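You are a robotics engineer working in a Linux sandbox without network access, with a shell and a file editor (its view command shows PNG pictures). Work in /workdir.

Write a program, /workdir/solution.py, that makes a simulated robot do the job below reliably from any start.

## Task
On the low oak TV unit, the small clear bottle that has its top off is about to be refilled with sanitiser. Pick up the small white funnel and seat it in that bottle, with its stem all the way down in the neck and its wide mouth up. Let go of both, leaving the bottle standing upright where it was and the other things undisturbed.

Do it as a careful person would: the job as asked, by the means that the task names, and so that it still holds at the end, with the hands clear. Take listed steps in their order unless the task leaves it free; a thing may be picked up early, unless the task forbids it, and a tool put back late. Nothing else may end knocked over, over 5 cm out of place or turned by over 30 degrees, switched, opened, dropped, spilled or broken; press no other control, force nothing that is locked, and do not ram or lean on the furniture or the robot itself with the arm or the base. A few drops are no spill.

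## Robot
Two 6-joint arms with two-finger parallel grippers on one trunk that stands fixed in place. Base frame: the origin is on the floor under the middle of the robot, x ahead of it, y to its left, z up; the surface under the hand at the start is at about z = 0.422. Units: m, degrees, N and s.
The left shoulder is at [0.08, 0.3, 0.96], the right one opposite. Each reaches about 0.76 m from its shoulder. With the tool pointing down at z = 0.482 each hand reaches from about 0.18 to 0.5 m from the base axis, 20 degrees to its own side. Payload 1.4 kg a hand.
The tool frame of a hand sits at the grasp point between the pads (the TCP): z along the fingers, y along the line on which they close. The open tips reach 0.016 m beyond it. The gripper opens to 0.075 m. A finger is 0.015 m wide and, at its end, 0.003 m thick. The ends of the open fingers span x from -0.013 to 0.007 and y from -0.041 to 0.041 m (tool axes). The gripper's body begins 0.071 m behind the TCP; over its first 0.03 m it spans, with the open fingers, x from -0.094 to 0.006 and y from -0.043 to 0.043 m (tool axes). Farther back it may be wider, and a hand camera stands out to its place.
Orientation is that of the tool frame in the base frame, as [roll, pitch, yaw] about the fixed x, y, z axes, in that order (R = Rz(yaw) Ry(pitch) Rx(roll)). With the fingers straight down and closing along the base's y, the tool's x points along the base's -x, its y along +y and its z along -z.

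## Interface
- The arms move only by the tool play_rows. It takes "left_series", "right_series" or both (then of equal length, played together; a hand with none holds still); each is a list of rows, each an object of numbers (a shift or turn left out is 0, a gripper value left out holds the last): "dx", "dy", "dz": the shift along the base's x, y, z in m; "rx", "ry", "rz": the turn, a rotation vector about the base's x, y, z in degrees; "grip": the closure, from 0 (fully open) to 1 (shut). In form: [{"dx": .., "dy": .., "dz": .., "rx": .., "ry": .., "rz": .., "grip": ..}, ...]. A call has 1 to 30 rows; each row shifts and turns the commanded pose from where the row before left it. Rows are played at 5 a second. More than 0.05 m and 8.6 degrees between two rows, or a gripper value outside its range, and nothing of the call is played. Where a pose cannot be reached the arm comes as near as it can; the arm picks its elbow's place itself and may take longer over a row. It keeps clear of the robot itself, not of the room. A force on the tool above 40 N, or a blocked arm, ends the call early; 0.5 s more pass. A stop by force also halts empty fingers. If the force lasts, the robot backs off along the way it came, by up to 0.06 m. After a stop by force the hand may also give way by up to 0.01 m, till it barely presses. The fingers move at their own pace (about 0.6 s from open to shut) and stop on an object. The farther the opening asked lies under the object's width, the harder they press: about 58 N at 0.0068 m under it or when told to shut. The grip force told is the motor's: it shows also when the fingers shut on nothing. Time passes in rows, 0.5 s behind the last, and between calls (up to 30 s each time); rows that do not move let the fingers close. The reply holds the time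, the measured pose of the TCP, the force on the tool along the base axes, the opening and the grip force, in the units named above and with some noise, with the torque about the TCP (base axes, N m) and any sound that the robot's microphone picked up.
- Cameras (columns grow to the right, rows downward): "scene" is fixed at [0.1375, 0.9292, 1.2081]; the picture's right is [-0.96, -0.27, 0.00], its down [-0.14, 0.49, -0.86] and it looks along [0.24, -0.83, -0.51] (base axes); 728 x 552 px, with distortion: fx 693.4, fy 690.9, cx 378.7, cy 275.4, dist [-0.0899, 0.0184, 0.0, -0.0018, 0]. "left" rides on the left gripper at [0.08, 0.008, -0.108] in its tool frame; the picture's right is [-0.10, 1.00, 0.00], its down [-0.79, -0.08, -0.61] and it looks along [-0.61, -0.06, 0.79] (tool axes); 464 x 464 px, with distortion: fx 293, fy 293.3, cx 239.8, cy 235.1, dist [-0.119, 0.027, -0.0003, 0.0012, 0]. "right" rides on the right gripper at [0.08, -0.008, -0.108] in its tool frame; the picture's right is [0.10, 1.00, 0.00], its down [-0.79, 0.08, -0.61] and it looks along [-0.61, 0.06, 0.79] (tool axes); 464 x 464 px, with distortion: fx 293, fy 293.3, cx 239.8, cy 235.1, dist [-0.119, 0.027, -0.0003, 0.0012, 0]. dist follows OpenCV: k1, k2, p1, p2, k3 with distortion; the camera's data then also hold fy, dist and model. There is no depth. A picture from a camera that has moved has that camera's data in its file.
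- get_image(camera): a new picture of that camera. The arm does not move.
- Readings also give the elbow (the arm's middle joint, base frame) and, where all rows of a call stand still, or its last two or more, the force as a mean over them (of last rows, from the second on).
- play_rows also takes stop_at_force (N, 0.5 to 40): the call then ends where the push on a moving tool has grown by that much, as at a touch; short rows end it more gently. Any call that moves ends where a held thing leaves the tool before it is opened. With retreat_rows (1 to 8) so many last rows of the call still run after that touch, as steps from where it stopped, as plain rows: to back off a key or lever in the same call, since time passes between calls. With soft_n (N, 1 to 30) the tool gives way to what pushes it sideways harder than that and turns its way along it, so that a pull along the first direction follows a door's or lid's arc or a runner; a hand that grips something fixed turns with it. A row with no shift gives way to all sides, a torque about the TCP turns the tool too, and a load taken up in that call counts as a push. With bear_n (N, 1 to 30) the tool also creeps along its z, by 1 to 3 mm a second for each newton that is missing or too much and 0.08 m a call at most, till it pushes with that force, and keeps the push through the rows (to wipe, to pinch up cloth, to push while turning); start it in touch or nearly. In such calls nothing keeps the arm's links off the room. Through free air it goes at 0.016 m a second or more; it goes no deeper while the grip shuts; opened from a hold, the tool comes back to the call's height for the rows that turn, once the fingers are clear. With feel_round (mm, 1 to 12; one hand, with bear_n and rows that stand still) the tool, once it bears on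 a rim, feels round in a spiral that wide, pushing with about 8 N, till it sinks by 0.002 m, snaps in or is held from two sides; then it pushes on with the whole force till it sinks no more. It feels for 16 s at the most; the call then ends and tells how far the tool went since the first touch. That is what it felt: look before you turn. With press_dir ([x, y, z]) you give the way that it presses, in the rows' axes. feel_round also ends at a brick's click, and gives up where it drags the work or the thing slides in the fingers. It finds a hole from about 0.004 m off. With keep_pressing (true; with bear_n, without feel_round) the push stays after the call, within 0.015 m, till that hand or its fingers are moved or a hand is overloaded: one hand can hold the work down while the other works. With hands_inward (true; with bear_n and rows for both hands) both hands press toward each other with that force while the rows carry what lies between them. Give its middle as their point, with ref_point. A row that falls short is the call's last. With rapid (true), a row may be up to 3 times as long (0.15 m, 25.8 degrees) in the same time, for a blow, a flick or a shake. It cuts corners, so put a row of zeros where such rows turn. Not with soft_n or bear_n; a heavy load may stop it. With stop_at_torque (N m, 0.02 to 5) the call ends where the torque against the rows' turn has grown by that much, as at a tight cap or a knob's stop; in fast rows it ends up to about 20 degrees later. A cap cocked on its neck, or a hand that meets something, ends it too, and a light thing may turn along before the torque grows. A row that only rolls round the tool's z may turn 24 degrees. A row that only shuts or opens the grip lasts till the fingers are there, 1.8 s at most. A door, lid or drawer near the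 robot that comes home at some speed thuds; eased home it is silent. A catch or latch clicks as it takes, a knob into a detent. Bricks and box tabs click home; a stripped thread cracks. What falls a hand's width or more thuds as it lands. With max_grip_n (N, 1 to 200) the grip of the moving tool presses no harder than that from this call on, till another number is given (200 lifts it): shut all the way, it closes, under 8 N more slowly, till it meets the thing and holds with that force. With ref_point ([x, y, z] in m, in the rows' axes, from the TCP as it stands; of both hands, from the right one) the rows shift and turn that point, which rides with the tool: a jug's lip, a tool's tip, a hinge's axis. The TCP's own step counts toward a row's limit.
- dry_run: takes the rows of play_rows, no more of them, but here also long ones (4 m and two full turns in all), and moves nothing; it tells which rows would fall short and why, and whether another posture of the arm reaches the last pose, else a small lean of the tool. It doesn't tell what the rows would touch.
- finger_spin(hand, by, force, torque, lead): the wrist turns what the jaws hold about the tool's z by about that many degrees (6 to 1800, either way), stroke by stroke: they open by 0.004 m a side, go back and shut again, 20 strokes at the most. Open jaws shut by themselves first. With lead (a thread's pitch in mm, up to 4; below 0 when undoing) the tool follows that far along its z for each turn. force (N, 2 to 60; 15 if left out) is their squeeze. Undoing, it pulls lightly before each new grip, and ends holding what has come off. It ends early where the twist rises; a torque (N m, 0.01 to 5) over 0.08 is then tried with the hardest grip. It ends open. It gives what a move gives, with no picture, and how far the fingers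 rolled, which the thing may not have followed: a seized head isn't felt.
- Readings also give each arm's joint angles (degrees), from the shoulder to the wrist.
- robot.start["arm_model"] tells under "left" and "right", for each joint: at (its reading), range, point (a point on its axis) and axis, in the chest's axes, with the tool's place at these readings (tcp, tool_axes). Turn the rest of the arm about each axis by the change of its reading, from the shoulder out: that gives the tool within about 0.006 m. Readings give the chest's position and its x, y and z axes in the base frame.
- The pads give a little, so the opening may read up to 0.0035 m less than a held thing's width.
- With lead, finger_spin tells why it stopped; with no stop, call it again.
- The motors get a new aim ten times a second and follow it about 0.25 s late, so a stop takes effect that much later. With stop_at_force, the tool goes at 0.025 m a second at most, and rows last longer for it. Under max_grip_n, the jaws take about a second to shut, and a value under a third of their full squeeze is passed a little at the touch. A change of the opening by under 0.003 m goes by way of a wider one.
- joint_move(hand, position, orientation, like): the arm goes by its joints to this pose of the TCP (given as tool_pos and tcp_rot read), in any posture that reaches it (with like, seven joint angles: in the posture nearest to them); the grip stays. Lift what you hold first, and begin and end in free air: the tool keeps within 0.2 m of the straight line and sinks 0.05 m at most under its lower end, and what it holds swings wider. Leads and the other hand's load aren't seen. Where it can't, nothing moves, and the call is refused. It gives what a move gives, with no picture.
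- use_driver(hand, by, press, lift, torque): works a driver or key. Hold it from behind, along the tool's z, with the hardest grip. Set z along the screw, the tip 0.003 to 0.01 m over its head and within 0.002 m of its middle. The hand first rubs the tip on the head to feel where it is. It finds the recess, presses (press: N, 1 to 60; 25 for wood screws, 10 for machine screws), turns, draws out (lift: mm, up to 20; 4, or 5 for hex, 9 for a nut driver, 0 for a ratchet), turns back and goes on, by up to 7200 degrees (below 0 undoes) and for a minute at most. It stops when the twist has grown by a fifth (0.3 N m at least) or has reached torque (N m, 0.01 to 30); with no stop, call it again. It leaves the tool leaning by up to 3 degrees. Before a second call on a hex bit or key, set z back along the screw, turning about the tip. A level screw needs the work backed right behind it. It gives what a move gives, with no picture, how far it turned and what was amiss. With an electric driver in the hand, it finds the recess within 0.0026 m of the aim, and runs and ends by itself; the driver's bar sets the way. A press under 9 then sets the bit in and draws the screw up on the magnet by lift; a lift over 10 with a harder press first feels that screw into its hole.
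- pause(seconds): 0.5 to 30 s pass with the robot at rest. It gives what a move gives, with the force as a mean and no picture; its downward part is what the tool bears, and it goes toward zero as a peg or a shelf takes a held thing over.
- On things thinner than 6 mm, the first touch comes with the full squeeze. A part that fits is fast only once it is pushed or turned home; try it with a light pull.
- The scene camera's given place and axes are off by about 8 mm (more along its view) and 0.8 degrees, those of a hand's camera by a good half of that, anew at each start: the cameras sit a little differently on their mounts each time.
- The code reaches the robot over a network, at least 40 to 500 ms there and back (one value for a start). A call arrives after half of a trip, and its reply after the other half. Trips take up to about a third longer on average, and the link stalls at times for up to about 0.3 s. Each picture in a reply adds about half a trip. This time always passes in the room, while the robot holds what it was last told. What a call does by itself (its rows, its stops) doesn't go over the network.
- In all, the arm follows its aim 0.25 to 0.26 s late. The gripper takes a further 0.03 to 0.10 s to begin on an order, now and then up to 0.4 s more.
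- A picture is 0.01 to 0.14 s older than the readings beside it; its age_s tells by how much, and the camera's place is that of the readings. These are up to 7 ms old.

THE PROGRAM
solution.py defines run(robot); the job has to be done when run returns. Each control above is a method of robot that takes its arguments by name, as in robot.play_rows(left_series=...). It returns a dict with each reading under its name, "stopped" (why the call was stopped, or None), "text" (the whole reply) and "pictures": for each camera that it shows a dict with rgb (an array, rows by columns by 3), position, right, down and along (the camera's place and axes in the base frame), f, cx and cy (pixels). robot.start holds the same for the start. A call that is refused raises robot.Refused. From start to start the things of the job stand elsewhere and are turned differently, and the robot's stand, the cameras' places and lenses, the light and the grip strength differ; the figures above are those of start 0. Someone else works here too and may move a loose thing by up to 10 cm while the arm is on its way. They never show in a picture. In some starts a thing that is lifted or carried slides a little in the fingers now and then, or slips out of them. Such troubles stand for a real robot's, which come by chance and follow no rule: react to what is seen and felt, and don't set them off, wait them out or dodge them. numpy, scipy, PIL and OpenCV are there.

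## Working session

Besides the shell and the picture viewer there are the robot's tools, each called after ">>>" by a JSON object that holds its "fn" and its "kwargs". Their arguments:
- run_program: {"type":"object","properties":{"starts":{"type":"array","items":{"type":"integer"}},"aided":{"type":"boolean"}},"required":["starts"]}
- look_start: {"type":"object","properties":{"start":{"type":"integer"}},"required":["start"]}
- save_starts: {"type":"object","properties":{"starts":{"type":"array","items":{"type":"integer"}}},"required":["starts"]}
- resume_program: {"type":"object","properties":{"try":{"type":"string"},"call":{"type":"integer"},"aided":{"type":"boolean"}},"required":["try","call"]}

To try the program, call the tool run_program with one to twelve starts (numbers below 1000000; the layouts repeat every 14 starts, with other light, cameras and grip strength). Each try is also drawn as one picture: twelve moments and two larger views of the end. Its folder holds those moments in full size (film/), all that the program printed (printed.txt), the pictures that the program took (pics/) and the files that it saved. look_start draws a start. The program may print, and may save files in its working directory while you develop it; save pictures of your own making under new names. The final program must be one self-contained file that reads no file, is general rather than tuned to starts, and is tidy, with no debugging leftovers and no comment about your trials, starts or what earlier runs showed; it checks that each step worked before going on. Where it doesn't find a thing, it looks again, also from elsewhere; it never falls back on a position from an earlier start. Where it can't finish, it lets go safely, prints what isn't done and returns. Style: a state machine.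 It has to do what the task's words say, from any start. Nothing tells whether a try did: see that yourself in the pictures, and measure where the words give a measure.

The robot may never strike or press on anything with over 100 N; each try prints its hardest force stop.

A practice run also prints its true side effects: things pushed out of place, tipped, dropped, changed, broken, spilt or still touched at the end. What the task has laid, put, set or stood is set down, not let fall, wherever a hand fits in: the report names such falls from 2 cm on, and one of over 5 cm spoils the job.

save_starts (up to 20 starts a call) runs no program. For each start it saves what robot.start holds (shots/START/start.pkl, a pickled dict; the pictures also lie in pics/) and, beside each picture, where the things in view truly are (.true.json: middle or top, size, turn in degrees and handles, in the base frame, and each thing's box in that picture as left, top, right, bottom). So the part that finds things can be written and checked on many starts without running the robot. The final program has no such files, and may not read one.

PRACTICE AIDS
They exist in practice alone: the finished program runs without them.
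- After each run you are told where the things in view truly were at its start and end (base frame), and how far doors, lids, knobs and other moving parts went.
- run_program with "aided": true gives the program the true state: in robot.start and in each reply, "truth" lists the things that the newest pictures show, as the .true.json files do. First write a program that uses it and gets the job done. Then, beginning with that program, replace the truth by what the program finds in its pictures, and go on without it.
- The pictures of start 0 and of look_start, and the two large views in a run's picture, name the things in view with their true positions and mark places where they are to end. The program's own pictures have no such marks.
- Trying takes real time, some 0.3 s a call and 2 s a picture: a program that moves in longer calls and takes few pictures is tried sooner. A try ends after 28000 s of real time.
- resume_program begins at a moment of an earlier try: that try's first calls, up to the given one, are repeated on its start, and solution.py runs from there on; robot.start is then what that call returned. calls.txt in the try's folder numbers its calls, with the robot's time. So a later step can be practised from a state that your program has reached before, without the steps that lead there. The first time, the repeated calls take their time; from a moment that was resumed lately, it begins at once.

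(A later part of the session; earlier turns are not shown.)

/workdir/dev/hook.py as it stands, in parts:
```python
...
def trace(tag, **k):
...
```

```bash
cd /workdir; cat > dev/ent.sh <<'E'
#!/bin/bash
sed -n '/== align/,$p' /workdir/runs/$1/trace.txt | grep -E "^==|neck|enter miss|range|track F|  plan" | sed -E 's/  #([0-9]+) track F ([0-9.]+) .*(TF.*) TB\[(.*)/#\1 \3 B[\4/; s/^== ([a-z]+).*/== \1/; s/neck depth/d/; s/enter miss/em/; s/ height.*//' | tr '\n' ' ' | sed 's/#/\n#/g; s/  */ /g' | cut -c1-150; echo
E
bash dev/ent.sh 051_start2010 | head -75; grep -E "== align|== enter" runs/051_start2010/trace.txt | head -4
```

```text
== align 
#108 TF[555, -94, 562] t1 B[556, -91] t0 d -26.8 miss [-2.9 -3.3 26.8] tilt 0.8 
#110 TF[556, -91, 547] t1 B[556, -91] t0 d -11.7 miss [-0.9 -0.1 11.7] tilt 0.2 == enter em [8.5 0.1] 
#112 TF[563, -90, 542] t0 B[556, -91] t0 d -7.0 miss [6.3 1.2 7.1] tilt 0.2 em [-0.1 -0.2] 
#114 TF[561, -90, 540] t0 B[556, -91] t0 d -5.2 miss [4.1 1.4 5.2] tilt 0.1 em [0.4 0.5] 
#116 TF[557, -91, 535] t1 B[556, -91] t0 d -0.4 miss [-0.2 0.6 0.4] tilt 0.5 em [0.6 0.6] 
#118 TF[556, -91, 535] t1 B[556, -91] t0 d -0.2 miss [-1.2 0.6 0.2] tilt 0.5 em [1.1 0.8] 
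#120 TF[553, -91, 530] t1 B[555, -91] t2 d 3.8 miss [-2.7 -0.0 -0.1] tilt 2.5 == insert 
#122 TF[558, -90, 521] t0 B[557, -91] t0 d 13.0 miss [-0.8 0.8 0.0] tilt 0.4 
#124 TF[561, -90, 516] t2 B[559, -90] t3 d 16.7 miss [-3.7 0.6 0.1] tilt 3.4 
#126 TF[565, -88, 516] t2 B[562, -90] t4 d 16.7 miss [-3.8 0.3 0.2] tilt 5.1 
#130 TF[562, -88, 515] t4 B[561, -89] t1 d 17.8 miss [-1.8 0.8 -0.1] tilt 5.4 == withdraw 
#138 TF[552, -89, 544] t5 B[561, -89] t0 d -11.3 miss [-9.5 1.3 11.3] tilt 5.9 == align 
#140 TF[562, -92, 563] t1 B[561, -89] t0 d -28.8 miss [-0.2 -3.3 28.8] tilt 0.6 
#142 TF[562, -89, 548] t0 B[561, -89] t0 d -15.0 miss [-0.2 -0.4 15.0] tilt 0.2 == enter em [10.1 -0.3] 
#144 TF[570, -87, 541] t1 B[561, -89] t0 d -6.8 miss [8.0 1.5 6.9] tilt 1.1 em [-1.5 -0.4] 
#146 TF[568, -88, 539] t0 B[561, -89] t0 d -4.6 miss [5.6 1.0 4.6] tilt 0.5 em [-1.2 -0.3] 
#148 TF[566, -88, 538] t0 B[561, -89] t0 d -4.6 miss [3.7 0.6 4.7] tilt 0.3 em [0.4 -0.2] 
#150 TF[565, -88, 538] t0 B[561, -89] t0 d -4.0 miss [3.4 0.7 4.0] tilt 0.2 em [0.2 -0.1] 
#152 TF[564, -88, 536] t0 B[561, -88] t0 d -2.6 miss [2.1 0.7 2.6] tilt 0.7 em [0.2 0.2] 
#154 TF[566, -87, 537] t1 B[562, -88] t2 d -1.9 miss [2.3 0.7 1.9] tilt 3.2 em [-0.4 0.2] 
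#156 TF[566, -86, 537] t4 B[563, -87] t3 d -1.4 miss [3.2 0.4 1.3] tilt 7.4 == withdraw 
#158 TF[559, -87, 544] t3 B[561, -88] t0 d -10.2 miss [-1.3 2.3 10.2] tilt 4.1 == align 
#160 TF[562, -89, 568] t1 B[561, -88] t0 d -33.9 miss [-0.0 -0.1 33.9] tilt 0.2 
#162 TF[561, -89, 547] t1 B[561, -88] t0 d -14.9 miss [-1.9 -0.9 14.9] tilt 0.3 == enter em [12.5 0.2] 
#164 TF[570, -87, 539] t1 B[561, -88] t0 d -5.9 miss [8.2 1.5 5.9] tilt 1.1 em [-1.3 0.3] 
#166 TF[567, -87, 537] t0 B[561, -88] t0 d -4.0 miss [5.2 1.0 4.0] tilt 0.9 em [-0.2 0.5] 
#168 TF[566, -87, 537] t1 B[561, -88] t0 d -3.1 miss [4.1 1.0 3.1] tilt 0.8 em [0.0 0.7] 
#170 TF[566, -87, 536] t0 B[562, -88] t0 d -3.1 miss [3.8 0.9 3.1] tilt 1.0 em [0.3 0.7] 
#172 TF[568, -87, 536] t1 B[562, -88] t1 d -2.5 miss [4.7 0.9 2.4] tilt 3.3 em [-0.8 0.4] 
#174 TF[567, -85, 537] t4 B[563, -87] t2 d -3.2 miss [4.1 1.0 3.1] tilt 6.7 em [0.1 0.6] 
#176 TF[567, -84, 537] t6 B[563, -86] t3 d -3.6 miss [3.8 1.4 3.5] tilt 9.6 == withdraw 
#178 TF[555, -87, 538] t2 B[556, -89] t7 d 4.1 miss [3.0 5.2 0.5] tilt 2.5 == enter em [-6.4 3.7] == withdraw 
#180 TF[550, -89, 553] t1 B[561, -88] t0 d -13.8 miss [-16.4 -0.8 14.7] tilt 3.1 == enter em [22.0 3.0] 
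#182 TF[570, -88, 546] t1 B[561, -88] t0 d -9.4 miss [10.9 -0.3 9.5] tilt 2.6 em [-1.9 -2.8] 
#184 TF[567, -89, 543] t1 B[561, -88] t0 d -9.2 miss [5.7 -1.3 9.2] tilt 1.4 em [2.1 -2.5] 
#186 TF[570, -87, 544] t1 B[561, -88] t0 d -9.8 miss [10.0 0.6 9.9] tilt 2.6 em [-1.1 -1.7] 
#188 TF[568, -86, 544] t1 B[561, -88] t0 d -10.5 miss [7.5 1.7 10.5] tilt 1.9 em [1.0 0.0] 
#190 TF[571, -86, 543] t1 B[561, -88] t0 d -9.8 miss [9.7 2.4 9.9] tilt 2.4 em [-1.2 0.2] 
#192 TF[567, -87, 541] t1 B[561, -88] t0 d -8.4 miss [5.2 1.4 8.4] tilt 1.3 em [1.5 0.2] 
#194 TF[571, -86, 542] t1 B[561, -88] t0 d -8.7 miss [10.1 2.4 8.8] tilt 2.5 em [-2.1 0.1] 
#196 TF[568, -87, 541] t1 B[561, -88] t0 d -7.6 miss [5.9 1.5 7.6] tilt 1.3 em [0.5 0.1] 
#198 TF[565, -87, 537] t0 B[561, -88] t0 d -4.6 miss [2.9 0.8 4.6] tilt 0.9 em [1.0 0.1] 
#200 TF[567, -87, 537] t1 B[561, -88] t0 d -3.9 miss [5.4 1.3 4.0] tilt 1.9 em [-1.4 0.0] 
#202 TF[566, -87, 537] t1 B[561, -88] t1 d -4.6 miss [4.9 1.1 4.7] tilt 0.9 em [-0.6 -0.0] 
#204 TF[566, -87, 537] t1 B[561, -88] t0 d -4.1 miss [5.0 1.1 4.2] tilt 1.4 em [-0.9 -0.1] 
#206 TF[567, -85, 537] t6 B[562, -87] t2 d -4.6 miss [4.3 1.3 4.5] tilt 8.5 == withdraw == rethink == recover == choose plan ('right', 'B', '[-1.0 20.
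#213 TF[361, -92, 526] t1 B[561, -88] t0 == set 
#215 TF[365, -106, 480] t2 B[561, -88] t0 
#217 TF[364, -110, 455] t3 B[561, -88] t0 == survey == choose plan ('right', 'B', '[-0.8 -21.4 16.3]', '[-12.4 -45.4 -88.2]', 8, '[569.4 -83.8 538.5][
#239 TF[362, -111, 445] t0 B[561, -88] t0 
#241 TF[362, -111, 445] t0 B[561, -88] t0 
#243 TF[362, -111, 445] t0 B[561, -88] t0 
#245 TF[362, -111, 445] t0 B[561, -88] t0 == grip 
#249 TF[362, -111, 445] t0 B[561, -88] t0 
#256 TF[357, -113, 465] t3 B[561, -88] t0 == carry 
#259 TF[529, -89, 587] t4 B[561, -88] t0 == align 
#261 TF[560, -84, 565] t1 B[561, -88] t0 d -29.1 miss [-0.6 2.7 29.1] tilt 0.6 
#263 TF[555, -87, 546] t2 B[561, -88] t0 d -12.8 miss [-7.8 -3.4 12.8] tilt 1.5 == enter em [14.9 1.0] 
#265 TF[565, -81, 540] t1 B[561, -88] t0 d -5.0 miss [4.0 6.1 5.0] tilt 0.3 em [-1.7 3.2] 
#267 TF[560, -83, 539] t1 B[561, -88] t0 d -5.6 miss [-2.3 0.5 5.6] tilt 1.1 em [5.2 1.6] 
#269 TF[568, -79, 542] t1 B[561, -88] t0 d -6.7 miss [7.1 7.7 6.7] tilt 0.8 em [-3.2 3.0] 
#271 TF[561, -83, 538] t1 B[561, -88] t0 d -2.8 miss [-0.4 3.0 2.8] tilt 0.2 em [1.1 2.8] 
#273 TF[567, -82, 544] t1 B[561, -88] t0 d -8.4 miss [6.3 4.9 8.5] tilt 1.3 em [-0.5 1.0] 
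#275 TF[567, -83, 544] t1 B[561, -88] t0 d -8.6 miss [7.0 3.6 8.6] tilt 1.3 em [-0.4 -0.3] 
#277 TF[567, -84, 544] t1 B[561, -88] t0 d -7.8 miss [6.6 3.7 7.9] tilt 1.2 em [-0.6 -0.1] 
#279 TF[564, -85, 541] t1 B[561, -88] t0 d -5.6 miss [3.2 1.6 5.6] tilt 0.7 em [1.1 -0.2] 
#281 TF[566, -84, 542] t1 B[561, -88] t0 d -6.8 miss [5.2 2.5 6.8] tilt 1.1 em [0.1 -0.4] 
#283 TF[564, -85, 540] t1 B[561, -88] t0 d -4.6 miss [3.3 1.3 4.6] tilt 0.9 em [0.5 -0.5] 
#285 TF[562, -86, 537] t1 B[561, -88] t0 d -1.8 miss [1.6 0.4 1.8] tilt 0.8 em [0.2 -0.4] 
#287 TF[559, -88, 533] t1 B[561, -88] t0 d 2.7 miss [-1.5 -1.1 -0.0] tilt 0.5 em [-0.2 -0.2] 
#289 TF[555, -90, 527] t2 B[559, -89] t4 d 7.4 miss [-1.2 -1.7 -0.1] tilt 3.6 == insert 
#291 TF[557, -89, 520] t2 B[560, -88] t2 d 16.2 miss [-0.9 -0.9 -0.1] tilt 1.8 
#295 TF[560, -88, 515] t1 B[560, -88] t1 d 21.2 miss [0.5 -0.1 0.0] tilt 0.7 == check 
#300 TF[561, -88, 515] t1 B[561, -88] t0 == finish 
== align call 106 t=296 right [512.9 -109.6 630.7] gap 5.0 held [-3.1 20.3 15.1]<yaw 58 tilt 153>
== enter call 110 t=301 right [533.2 -95.4 579.1] gap 5.0 held [-3.0 20.3 14.7]<yaw 58 tilt 153>
== align call 138 t=336 right [528.5 -96.9 575.0] gap 5.0 held [-2.2 20.7 12.9]<yaw 49 tilt 157>
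== enter call 142 t=342 right [539.4 -92.5 580.7] gap 5.0 held [-2.2 20.6 13.0]<yaw 49 tilt 157>
```

```bash
cd /workdir; ls; ls src dev dev/old; wc -l src/*.py; ls runs | tail -30
```

```text
__pycache__
cache
data
dev
pics
runs
shots
solution.py
src
start0
dev:
build.py
calib.py
common.py
core.py
ed.py
ent.sh
exp1.py
exp2.py
exp3.py
exp4.py
exp5.py
exp6.py
exp7.py
hook.py
keep.sh
kin.py
lint.py
mont.py
moves.sh
old
pics.py
plot.py
replay.py
resume.py
sum.sh
t_body.py
t_cov.py
t_cov2.py
t_cov3.py
t_cov4.py
t_cov5.py
t_cov6.py
t_edge.py
t_exp2.py
t_exp5.py
t_far.py
t_follow.py
t_held.py
t_hold.py
t_lying.py
t_lying2.py
t_map.py
t_miss.py
t_miss2.py
t_moves.py
t_occ.py
t_opts.py
t_plan.py
t_plan2.py
t_plans.py
t_posts.py
t_push.py
t_rake.py
t_raw.py
t_reach.py
t_rk.py
t_room.py
t_scale.py
t_seat.py
t_seq.py
t_show.py
t_slips.py
t_small.py
t_te.py
t_tilt.py
t_tilt2.py
t_tmp.py
t_torque.py
t_tug.py
t_vis.py
t_why.py
t_why2.py
util.py
v_room.py
vis.py

dev/old:
final_v1.py
final_v2.py
final_v3.py
final_v4.py
src_ctx10a
src_ctx5a
src_ctx6a
src_ctx7a
src_ctx8a
src_ctx9a
src_v3
src_v4

src:
a_head.py
b_vision.py
c_scan.py
d_arm.py
e_room.py
f_plan.py
g_job.py
   81 src/a_head.py
  231 src/b_vision.py
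   89 src/c_scan.py
  300 src/d_arm.py
  111 src/e_room.py
  252 src/f_plan.py
  574 src/g_job.py
 1638 total
045_start37
046_start124
046_start125
046_start126
046_start127
046_start128
046_start129
046_start130
046_start131
046_start132
046_start133
046_start134
046_start135
047_start134
048_start131
048_start134
049_start131
050_start134
051_start2002
051_start2003
051_start2004
051_start2005
051_start2006
051_start2007
051_start2008
051_start2009
051_start2010
051_start2011
051_start2012
051_start2013
```

```bash
cd /workdir; cat src/g_job.py
```

```text
# ---------------------------------------------------------------- the job

# Where each hand looks over the table from, as (x, y, z, heading, tilt); it waits at the first.
LOOKOUTS = {
    "left": [(0.31, 0.33, 0.80, -35, 0), (0.42, 0.10, 0.78, -20, 5), (0.33, 0.02, 0.78, 0, -8)],
    "right": [(0.28, -0.30, 0.80, 40, 0), (0.36, -0.10, 0.78, 25, 0), (0.46, -0.02, 0.78, 20, 10)],
}
FAINT, SURE, PLAIN = 0.4, 0.55, 0.8  # shares of a fitted outline that the picture shows
FULL_DEPTH = FUNNEL_HEIGHT - SEAT  # of a seated funnel's tip in the neck
HOVER = 0.008  # how far over the neck the stem's tip is centred
AIM_OFF = (0.0, 0.0, 0.0015, -0.0015, 0.0)  # tried in turn, away from the camera, whose distances are least sure
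RANGE_BIAS = -0.0005  # beside the white funnel, the clear bottle looks a little nearer than it is
# Heights to travel at, each with the clearance that it must gain to be chosen. The lowest relies on the map.
TRAVEL_HEIGHTS = ((0.55, 0.025), (0.61, 0.0), (0.66, 0.002), (0.72, 0.0045), (0.78, 0.007))
MOST_STATES = 120


def lookout(arm, number):
    *pos, heading, tilt = LOOKOUTS[arm.name][number]
    return np.array(pos), Rotation.from_euler("yz", [180 - tilt, heading], degrees=True).as_matrix()


def track(view, shape, expected, rivals=(), hidden_by=None):
    """A thing's pose, about where it is expected or else at a rival guess, and the share of edges that agree."""
    steps = np.arange(-0.009, 0.0091, 0.001)
    shifts = lattice(steps, steps, [0.0]) @ frame_along(unit(expected.pos - view.pos)).T

    def fits_from(guess):
        scores = match(view, shape, guess, shifts, on_wood=False, hidden_by=hidden_by)
        return [fit(view, shape, Pose(guess.pos + shift, guess.axis), 0.008, 5.0, hidden_by, reaches)
                for shift in (0 * UP, shifts[scores.argmax()]) for reaches in (WIDE_SEARCH, NARROW_SEARCH)]

    fits = fits_from(expected)
    if max(agree for _, agree in fits) < PLAIN:
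        fits += [(pose, agree - 0.06) for guess in rivals for pose, agree in fits_from(guess)]
    pose, agree = max(fits, key=lambda f: f[1])
    trace("track", view=view, shape=shape, pose=pose, agree=agree, expected=expected)
    return pose, agree


def swung(funnel, pivot):
    """Poses that the funnel may have swung to round a pivot."""
    steps = np.radians(np.arange(-56, 57, 14))
    swings = turn(lattice(steps, steps, [0.0]) @ frame_along(funnel.axis).T)
    return [Pose(pivot + swing @ (funnel.pos - pivot), swing @ funnel.axis) for swing in swings]


def believed(pose, agree, last=None):
    """A fitted pose, or None if the picture doesn't bear it out. A faint one counts where the thing was just seen."""
    stayed = last and length(pose.pos - last.pos) < 0.004
    return pose if agree > (FAINT if stayed else SURE) else None


def track_funnel(view, last):
    """The funnel's pose, if it is still about where it was; else None."""
    return believed(*track(view, FUNNEL, last), last)


def track_bottle(view, top, hidden_by, last=None):
    """The pose of the upright bottle with its top about there, or None. Its clear neck is easily misjudged."""
    rivals = [Pose(top + UP * rise, UP) for rise in (-0.012, -0.006, 0.006, 0.012)]
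    return believed(*track(view, BOTTLE, Pose(top, UP), rivals, hidden_by), last)


def search(view, shape, expected, span, hidden_by=None):
    """Fits of a thing on the table within the span of where it is expected, the best first."""
    area = (expected.pos[:2] - span, expected.pos[:2] + span)
    fits = []
    for yaw in [0] if abs(expected.axis[2]) > 0.9 else [-0.25, 0, 0.25]:
        for rise in (-0.012, 0, 0.012):
            stance = Pose(UP * (expected.pos[2] + rise), turn(UP * yaw) @ expected.axis)
            guesses = scan(view, shape, [stance], area, least=0.1, on_wood=False)[:2]
            fits += [fit(view, shape, guess, hidden_by=hidden_by) for _, guess in guesses]
    fits.sort(key=lambda f: -f[1])
    trace("find_near", view=view, shape=shape, pose=fits and fits[0][0], agree=fits[0][1] if fits else 0, expected=expected)
    return fits


def find_funnel(view, expected):
    return next((pose for pose, agree in search(view, FUNNEL, expected, 0.05) if agree > SURE), None)


def find_bottle(view, expected, hidden_by):
    for pose, _ in search(view, BOTTLE, Pose(expected.pos, UP), 0.045, hidden_by)[:3]:
        bottle = track_bottle(view, pose.pos, hidden_by)
        if bottle and (cap_pinkness(view, bottle) or 0) < PINK:
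            return bottle
    return None


def level_by_bottles(arm, view):
    """Square a hand's axes and its view by the small bottles in the picture."""
    guesses = [pose for _, pose in scan(view, BOTTLE, [BOTTLE_STANDING])[:3]]
    fits = [fit(view, BOTTLE, guess, reaches=(3, 2, 1.5, 1.5)) for guess in guesses]
    axes = [pose.axis for pose, agree in fits if agree > 0.5 and degrees_between(pose.axis, UP) < 9]
    arm.level(view, unit(sum(axes, 0.5 * UP)))


def settled(funnel):
    """The funnel in the nearest of the ways in which it can rest on the table."""
    x, y, z = funnel.axis
    stance = STANDING if z > 0.8 else UPSIDE_DOWN if z < -0.5 else lying(np.arctan2(y, x))
    return Pose(funnel.pos * LEVEL + stance.pos, stance.axis)


def is_seated(funnel, bottle):
    offset = funnel.pos - bottle.pos
    beside = length(offset - funnel.axis * (offset @ funnel.axis))
    return offset @ bottle.axis < SEAT + 0.006 and beside < 0.008 and degrees_between(funnel.axis, bottle.axis) < 15


class Job:
    """The state machine. Each state is a method that gives the next state."""

    def __init__(self, robot):
        self.robot = robot
        self.arms = [Arm(robot, "left"), Arm(robot, "right")]
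        self.arm = self.arms[0]  # the one at work
        self.room = None
        self.leg = None
        self.funnel = None  # its pose as the working hand saw it before gripping it
        self.held = None  # its pose in the tool frame while it is gripped
        self.gripped_at = None  # the tool's pose when it gripped
        self.doubted = None  # where the funnel was mapped when the hand last found it elsewhere
        self.dead_ends = 0  # times that no plan was found since the funnel was last moved
        self.failures = []  # legs that went wrong
        self.mouth = None  # where the bottle's mouth was before the stem touched it
        self.missed_entries = 0
        self.range_error = 0.0  # how much too far off the camera takes the neck to be, compared with the stem
        self.obstacle = None  # why the last plan failed
        self.done = False

    def run(self):
        state = self.survey
        for count in range(MOST_STATES + 3):
            trace("state", name=state.__name__, job=self)
            try:
                state = state() if count < MOST_STATES else self.give_up()
            except Stopped:
                trace("stopped", why=_tb.format_exc()[-200:])
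                state = self.rethink
            if state is None or self.done:
                break
        if self.done:
            print("Done: the funnel is seated in the bottle.")
        else:
            print(f"Not done: the funnel is not seated in the bottle, as {self.obstacle or 'too many steps failed'}.")

    # ------------------------------------------------------------ moves

    def travel(self, arm, pos, rot):
        """Go up, across and down, as low as the things on the table allow."""
        if not arm.aim_known:
            arm.settle_aim()
        near = length(pos - arm.pos) < 0.05 and Rotation.from_matrix(rot @ arm.rot.T).magnitude() < 0.3
        if near and arm.move(pos, rot):
            return
        options = []
        for height, dislike in TRAVEL_HEIGHTS:
            start, end = (at_height(p, max(p[2], height)) for p in (arm.pos, pos))
            rise, can_rise = arm.line(start, arm.rot)
            sink, can_sink = arm.line(pos, rot, (end, rot))
            across = np.linspace(rise[-1], sink[0], 20)
            gap = self.room.clearance(*arm.balls(across, OPEN_GAP, self.held)).min() if self.room else height - 0.78
            options.append((can_rise and can_sink, min(gap, 0.035) - dislike, np.vstack([rise, across, sink])))
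        arm.follow(max(options, key=lambda option: option[:2])[2], 0.08 if self.held else 0.12)

    def stand_off(self, pos, rot):
        self.travel(self.arm, pos + STAND_OFF * way_out(rot), rot)

    def park(self, arm):
        self.travel(arm, *lookout(arm, 0))

    def placing(self, hold, target):
        """The tool's pose that puts the hold at the target with the least turn."""
        rot = turn(turn_onto(self.arm.rot @ hold.axis, target.axis)) @ self.arm.rot
        return target.pos - rot @ hold.pos, rot

    def bring(self, hold, target, offset):
        """Move straight till the hold is at the target plus the offset, unless that takes a large turn."""
        pos, rot = self.placing(hold, target)
        return degrees_between(self.arm.rot @ hold.axis, target.axis) < 12 and self.arm.move(pos + offset, rot)

    def lift(self):
        """Raise the gripped funnel a little. Tells whether it came along."""
        try:
            self.arm.shift(UP * 0.02)
        except Stopped:
            return False
        return self.arm.holds_something() and bool(self.see_held(self.arm.look()))

    def back_off(self):
        arm = self.arm
        if arm.pos[2] < TABLE_Z + 0.19:
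            arm.shift(0.035 * UP if self.held else -0.022 * arm.rot @ FINGER_LINE)
            arm.shift(0.06 * way_out(arm.rot))

    def let_go(self):
        self.held = None
        self.arm.set_fingers(self.leg.grip.opening if self.leg else OPEN_GAP)
        self.back_off()
        self.arm.set_fingers(OPEN_GAP)

    # ------------------------------------------------------------ sights

    def see_held(self, view):
        """Measure anew how the funnel sits in the fingers. A faint outline can only confirm the last measure."""
        expected = self.arm.from_tool(self.held)
        if view.shows(FUNNEL.edges(expected, view.pos, 0.003)[0]).mean() < 0.4:  # hidden by the fingers
            return expected if self.arm.holds_something() else None
        funnel, agree = track(view, FUNNEL, expected, swung(expected, self.arm.pos))
        if agree > SURE:
            self.held = self.arm.to_tool(funnel)
            return funnel
        return believed(funnel, agree, expected) and expected

    def see_neck(self, memory=0.0):
        """Measure funnel and bottle in one picture, keeping a share of the bottle's last distance.

        Tells whether both were found.
        """
        view, before = self.arm.look(), self.room.bottle
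        funnel = self.see_held(view)
        bottle = funnel and track_bottle(view, before.pos, funnel, before)
        if bottle:
            change = self.sight() * ((bottle.pos - before.pos) @ self.sight())
            self.room.bottle = Pose(bottle.pos - memory * change, bottle.axis)
        trace("neck", depth=round(self.depth() * 1000, 1), miss=-self.from_stem(self.neck()), tilt=round(self.tilt(), 1))
        return bool(bottle)

    def note_funnel(self, view, funnel):
        """Keep the funnel's pose, and square the hand's axes by the way it rests on the table."""
        if on_table(funnel):
            funnel = self.arm.level(view, funnel.axis, settled(funnel).axis)(funnel)
            self.arm.table_error = (funnel.pos - settled(funnel).pos)[2]
        self.funnel, self.room.funnel = funnel, settled(funnel) if on_table(funnel) else funnel

    def sight(self):
        return unit(self.room.bottle.pos - self.arm.pos - self.arm.rot @ self.arm.camera_pos)

    def neck(self):
        """The middle of the bottle's mouth."""
        return self.room.bottle.pos - self.range_error * self.sight()

    def depth(self):
        """How far the held funnel's tip is below the top of the neck."""
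        funnel = self.arm.from_tool(self.held)
        return (self.neck() - funnel.pos + FUNNEL_HEIGHT * funnel.axis) @ self.room.bottle.axis

    def tilt(self):
        return degrees_between(self.arm.rot @ self.held.axis, self.room.bottle.axis)

    def stem(self, rise=None):
        """A point on the held funnel's stem in the tool frame: so far over its tip, else the nearest to the neck."""
        return self.held.pos - self.held.axis * (FUNNEL_HEIGHT - (max(self.depth(), 0) if rise is None else rise))

    def from_stem(self, point, rise=None):
        """The way from that point of the stem to another."""
        return point - self.arm.pos - self.arm.rot @ self.stem(rise)

    def stem_is_inside(self):
        return self.depth() > 0.003 and length(self.from_stem(self.neck()) * LEVEL) < 0.006

    # ------------------------------------------------------------ states

    def survey(self):
        """Look over the table from both hands and the fixed camera."""
        arms = sorted(self.arms, key=lambda arm: arm is not self.arm)
        views = []
        for number in range(2 + min(self.dead_ends, 1)):
            for arm in arms:
                self.travel(arm, *lookout(arm, number))
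                views.append(arm.look())
                level_by_bottles(arm, views[-1])
                if number:
                    self.park(arm)
        views.append(View(self.robot.get_image(camera="scene")["pictures"]["scene"]))
        self.room = Room(views, self.room.posts if self.room and self.dead_ends < 2 else [])
        for arm in arms:  # after a dead end, hope for more reach till a closer look tells
            arm.table_error = 0.008 * self.dead_ends - 0.005
        trace("room", room=self.room, views=views)
        return self.choose

    def choose(self):
        """Plan the next leg: which hand, which grip, and where to."""
        room = self.room
        missing = [name for name, thing in (("funnel", room.funnel), ("open bottle", room.bottle), ("wall", room.wall))
                   if not thing]
        holding = (self.arm, self.leg.grip._replace(hold=self.held)) if self.held else ()
        leg = None if missing else plan(room, self.arms, self.failures, *holding)
        trace("plan", leg=leg)
        if not leg:
            self.obstacle = f"the {missing[0]} was not found" if missing else "no hand can take it there"
            self.dead_ends += 1
            return self.give_up if self.dead_ends > 4 else self.put_back if self.held else self.survey
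        self.leg, self.obstacle = leg, None
        if leg.arm is not self.arm:
            self.park(self.arm)
            self.arm = leg.arm
        return self.carry if self.held else self.approach

    def approach(self):
        """Bring the open hand near the funnel and find it from there."""
        arm, room = self.arm, self.room
        mapped = room.funnel
        self.stand_off(*best_pose(room, arm, self.leg.grip, mapped))
        view = arm.look()
        funnel = find_funnel(view, mapped)
        if not funnel:
            return self.survey
        self.note_funnel(view, funnel)
        confirmed = self.doubted is not None and length(mapped.pos - self.doubted) < 0.015
        if length((room.funnel.pos - mapped.pos) * LEVEL) > 0.025 and not confirmed:
            self.doubted = mapped.pos
            return self.survey
        room.shift(room.funnel.pos - mapped.pos)
        return self.reach

    def reach(self):
        """Bring the fingers round the funnel, looking on the way."""
        arm, room = self.arm, self.room
        leg = plan(room, self.arms, self.failures, arm)
        trace("plan", leg=leg)
        if not leg:
            return self.choose
        self.leg = leg
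        pos, rot = best_pose(room, arm, leg.grip, room.funnel)
        self.stand_off(pos, rot)
        arm.set_fingers(leg.grip.opening)
        if leg.manner == "rake":
            return self.rake
        back = -rot @ FINGER_LINE
        for offset in (STAND_OFF * way_out(rot), 0.05 * way_out(rot), 0.022 * back, 0 * back):
            moved = any(self.bring(leg.grip.hold, self.funnel, offset + short * back) for short in (0, 0.002, 0.004))
            view = arm.look()
            funnel = moved and track_funnel(view, self.funnel)
            if not funnel:
                return self.recover if moved else self.rethink
            self.note_funnel(view, funnel)
        return self.grip

    def grip(self):
        """Centre the fingers on the funnel, close them lightly, lift it and see that it comes along."""
        arm, hold = self.arm, self.leg.grip.hold
        for _ in range(4):
            miss = arm.to_tool(self.funnel).pos - hold.pos
            trace("grip", miss=miss)
            if np.all(np.abs(miss) < [0.0025, 0.0012, 0.003]):
                break
            if abs(miss[2]) > 0.003:
                arm.shift(arm.rot @ miss, hold.pos, 0.02)
            arm.trim(hold.pos, self.funnel.pos, arm.rot[:, :2], 0.0008)
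            self.funnel = track_funnel(arm.look(), self.funnel) or self.funnel
        if length(arm.to_tool(self.funnel).pos - hold.pos) > 0.008:
            return self.rethink
        self.held, self.gripped_at = arm.to_tool(self.funnel), (arm.pos, arm.rot)
        arm.shut()
        trace("shut", gap=arm.gap)
        if not arm.holds_something():
            return self.rethink
        if self.leg.manner == "tug":
            return self.tug
        if not self.lift():
            arm.move(*self.gripped_at)
            self.held = None
            return self.rethink
        self.dead_ends = 0
        return self.carry if degrees_between(self.held.axis, hold.axis) < 12 else self.choose

    def tug(self):
        """Slide the funnel in from the edge of reach, to where it can be gripped well."""
        moved = self.arm.shift((self.leg.target.pos - self.room.funnel.pos) * LEVEL + 0.004 * UP)
        if not (moved and self.arm.holds_something()):
            self.held = None
            return self.rethink
        self.dead_ends = 0
        self.let_go()
        return self.survey

    def rake(self):
        """Set one finger before the mouth of a funnel that no grip reaches, and push it round toward the arm."""
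        arm, hold = self.arm, self.leg.grip.hold
        back, inward = -arm.rot @ FINGER_LINE, unit((arm.base - self.funnel.pos) * LEVEL)

        def go(offset):
            return arm.shift(self.funnel.pos + offset - arm.from_tool(hold).pos, hold.pos, 0.03)

        for offset in (0.05 * way_out(arm.rot), 0.022 * back, 0 * back):
            self.funnel = track_funnel(arm.look(), self.funnel)
            if not self.funnel:
                return self.recover
            go(offset)
        if any(go(short * inward - RAKE_DIP * UP) for short in (0.008, 0.012, 0.016, 0.02)):
            trace("raked", view=arm.look() and 0)
            arm.shift(self.leg.target.pos - self.room.funnel.pos, hold.pos, 0.03)
            trace("raked", view=arm.look() and 0)
        self.back_off()
        return self.survey

    def carry(self):
        """Take the funnel to just before its target, and look at both from there."""
        arm, room = self.arm, self.room
        target = self.leg.target if on_table(self.leg.target) else seated_in(room.bottle)
        goal = best_pose(room, arm, self.leg.grip._replace(hold=self.held), target)
        if goal is None:
            return self.choose
        self.stand_off(*goal)
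        view = arm.look()
        funnel = self.see_held(view)
        if not funnel:
            return self.put_back if arm.holds_something() else self.recover
        if on_table(target):
            level_by_bottles(arm, view)
            return self.set_down
        bottle = find_bottle(view, room.bottle, funnel)
        if not bottle and arm.shift(-0.03 * way_out(arm.rot)):
            view = arm.look()
            bottle = find_bottle(view, room.bottle, self.see_held(view) or funnel)
        if not bottle:
            return self.put_back
        bottle = arm.level(view, bottle.axis)(bottle)
        elsewhere = length((bottle.pos - room.bottle.pos) * LEVEL) > 0.025
        if not elsewhere:
            room.shift(bottle.pos - room.bottle.pos)
        room.bottle, self.range_error = bottle, RANGE_BIAS
        if elsewhere:
            return self.choose
        if arm.solve(*self.placing(self.held, seated_in(bottle)))[1] < 0.015:  # farther off than planned for
            self.stand_off(*(best_pose(room, arm, self.leg.grip._replace(hold=self.held), seated_in(bottle)) or goal))
        return self.align

    def align(self):
        """Hold the funnel upright, a finger's width over the neck."""
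        for depth in (-0.03, -0.014, -0.014, -0.014):
            if not (self.bring(self.held, seated_in(self.room.bottle), UP * (FULL_DEPTH - depth)) and self.see_neck()):
                return self.recover
            if depth > -0.02 and self.tilt() < 3:
                break
        return self.enter

    def enter(self):
        """Steer the stem's tip into the neck, a few millimetres for each picture.

        The shoulder sticks the most, so the tip is first put on the arc along which the shoulder lowers it.
        """
        arm, pushed_from, on_rim = self.arm, [], False
        self.mouth = self.neck()
        for step in range(25):
            tip, height = self.stem(0), -self.depth()
            way = unit(arm.levers(arm.joints, tip)[0][1])
            across = frame_along(way)[:, :2]
            aside = unit(self.sight() * LEVEL) * AIM_OFF[self.missed_entries % len(AIM_OFF)]
            miss = self.from_stem(self.neck() + aside - 0.0003 * unit(way * LEVEL), 0)
            off = length(miss @ across)
            trace("enter", miss=miss @ across, height=round(height * 1000, 1))
            stalled = len(pushed_from) > 1 and pushed_from[-2] - height < 0.0009
            on_rim = len(pushed_from) > 3 or (stalled and arm.bears_down())
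            if on_rim:
                break
            if height > 0.0015:
                self.mouth = self.neck()
                if off > 0.0035:
                    arm.shift(miss + way * HOVER / way[2], tip, 0.02)
                elif off > 0.0008 + 0.00003 * step:
                    arm.creep(tip, 0.7 * miss, across, height - np.clip(height, HOVER - 0.003, HOVER + 0.001))
                else:
                    arm.creep(tip, 0.7 * miss, across, 0.004)
            elif off < 0.003:
                arm.creep(tip, 0 * UP, across, 0.003)
                pushed_from.append(height)
            else:
                break
            if not self.see_neck(memory=0.5) or self.tilt() > 7:
                break
            if self.stem_is_inside():
                return self.insert
            if arm.spare < 0.003:  # a straight arm can't be steered
                return self.rethink
        if on_rim or len(pushed_from) > 2:
            # The tip has stood on the rim, which tells the neck's true distance.
            steepness = self.sight() @ self.room.bottle.axis
            self.range_error -= np.median(pushed_from[1:]) * steepness / (steepness ** 2 + 0.1)
            self.range_error = np.clip(self.range_error, -0.0035, 0.0035)
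            trace("range", error=round(self.range_error * 1000, 1))
        return self.withdraw

    def insert(self):
        """Lower the stem down the neck, seeing at each step that it is inside, and let go at the bottom."""
        arm, last = self.arm, FULL_DEPTH - 0.0015
        for depth in (0.013, last, last, last):
            by = self.from_stem(self.mouth) * LEVEL - UP * (depth - self.depth())
            if not (arm.shift(by, self.stem(), 0.015) and self.see_neck(memory=0.5) and self.stem_is_inside()):
                break
            if self.depth() > last - 0.002 and length((self.neck() - self.mouth) * LEVEL) < 0.004:
                self.let_go()
                return self.check
            arm.trim(self.stem(), self.mouth, np.eye(3)[:, :2], 0.0018)
        return self.withdraw

    def withdraw(self):
        """Lift the stem clear of the neck, to aim again."""
        self.missed_entries += 1
        self.arm.shift(UP * max(0.014 + self.depth(), 0.003), self.stem())
        self.room.bottle = Pose(self.room.bottle.pos - (self.room.bottle.axis - UP) * BOTTLE_HEIGHT, UP)
        if self.missed_entries % len(AIM_OFF) == 0:
            return self.rethink
        if not self.see_neck():
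            return self.recover
        return self.enter if self.tilt() < 4 else self.align

    def set_down(self):
        """Put the funnel on the table, for a new grip or for the other hand."""
        for height in (0.03, 0.008):
            offset = UP * (self.arm.table_error + height)
            if not (self.bring(self.held, self.leg.target, offset) and self.see_held(self.arm.look())):
                return self.put_back if self.arm.holds_something() else self.recover
        self.bring(self.held, self.leg.target, UP * (self.arm.table_error - 0.001))
        self.let_go()
        return self.survey

    def put_back(self):
        """Put the funnel down where it was picked up, to look again with empty hands."""
        self.failures.append(self.leg)
        pos, rot = self.gripped_at
        self.stand_off(pos, rot)
        for offset in (0.02 * UP, 0 * UP):
            self.arm.move(pos + offset, rot)
        self.let_go()
        return self.survey

    def check(self):
        """See, from up to three places, that the funnel sits deep and upright in the standing bottle."""
        arm, room = self.arm, self.room
        room.funnel = None
        for _ in range(3):
            view = arm.look()
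            bottle = find_bottle(view, room.bottle, seated_in(room.bottle))
            funnel = bottle and believed(*track(view, FUNNEL, seated_in(bottle), swung(seated_in(bottle), bottle.pos)))
            trace("check", funnel=funnel, bottle=bottle)
            if funnel and is_seated(funnel, bottle) and degrees_between(bottle.axis, UP) < 8:
                return self.finish
            room.funnel = funnel or room.funnel
            arm.shift(-0.01 * way_out(arm.rot))
        return self.choose if room.funnel else self.survey

    def rethink(self):
        """Count a failure against this hand and grip, so that the next plan prefers others."""
        self.failures += [self.leg] if self.leg else []
        return self.recover

    def recover(self):
        """Get clear after a stop or a failed step, and go on with or without the funnel."""
        if self.held and self.arm.holds_something():
            self.back_off()
            return self.choose
        bottle = self.room and self.room.bottle
        at_neck = bottle and length(self.arm.pos - seated_in(bottle).pos) < 0.05
        self.let_go()
        return self.check if at_neck else self.survey

    def finish(self):
        self.done = True
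        self.park(self.arm)

    def give_up(self):
        if self.held:
            self.put_back()
        self.park(self.arm)


def run(robot):
    Job(robot).run()
```

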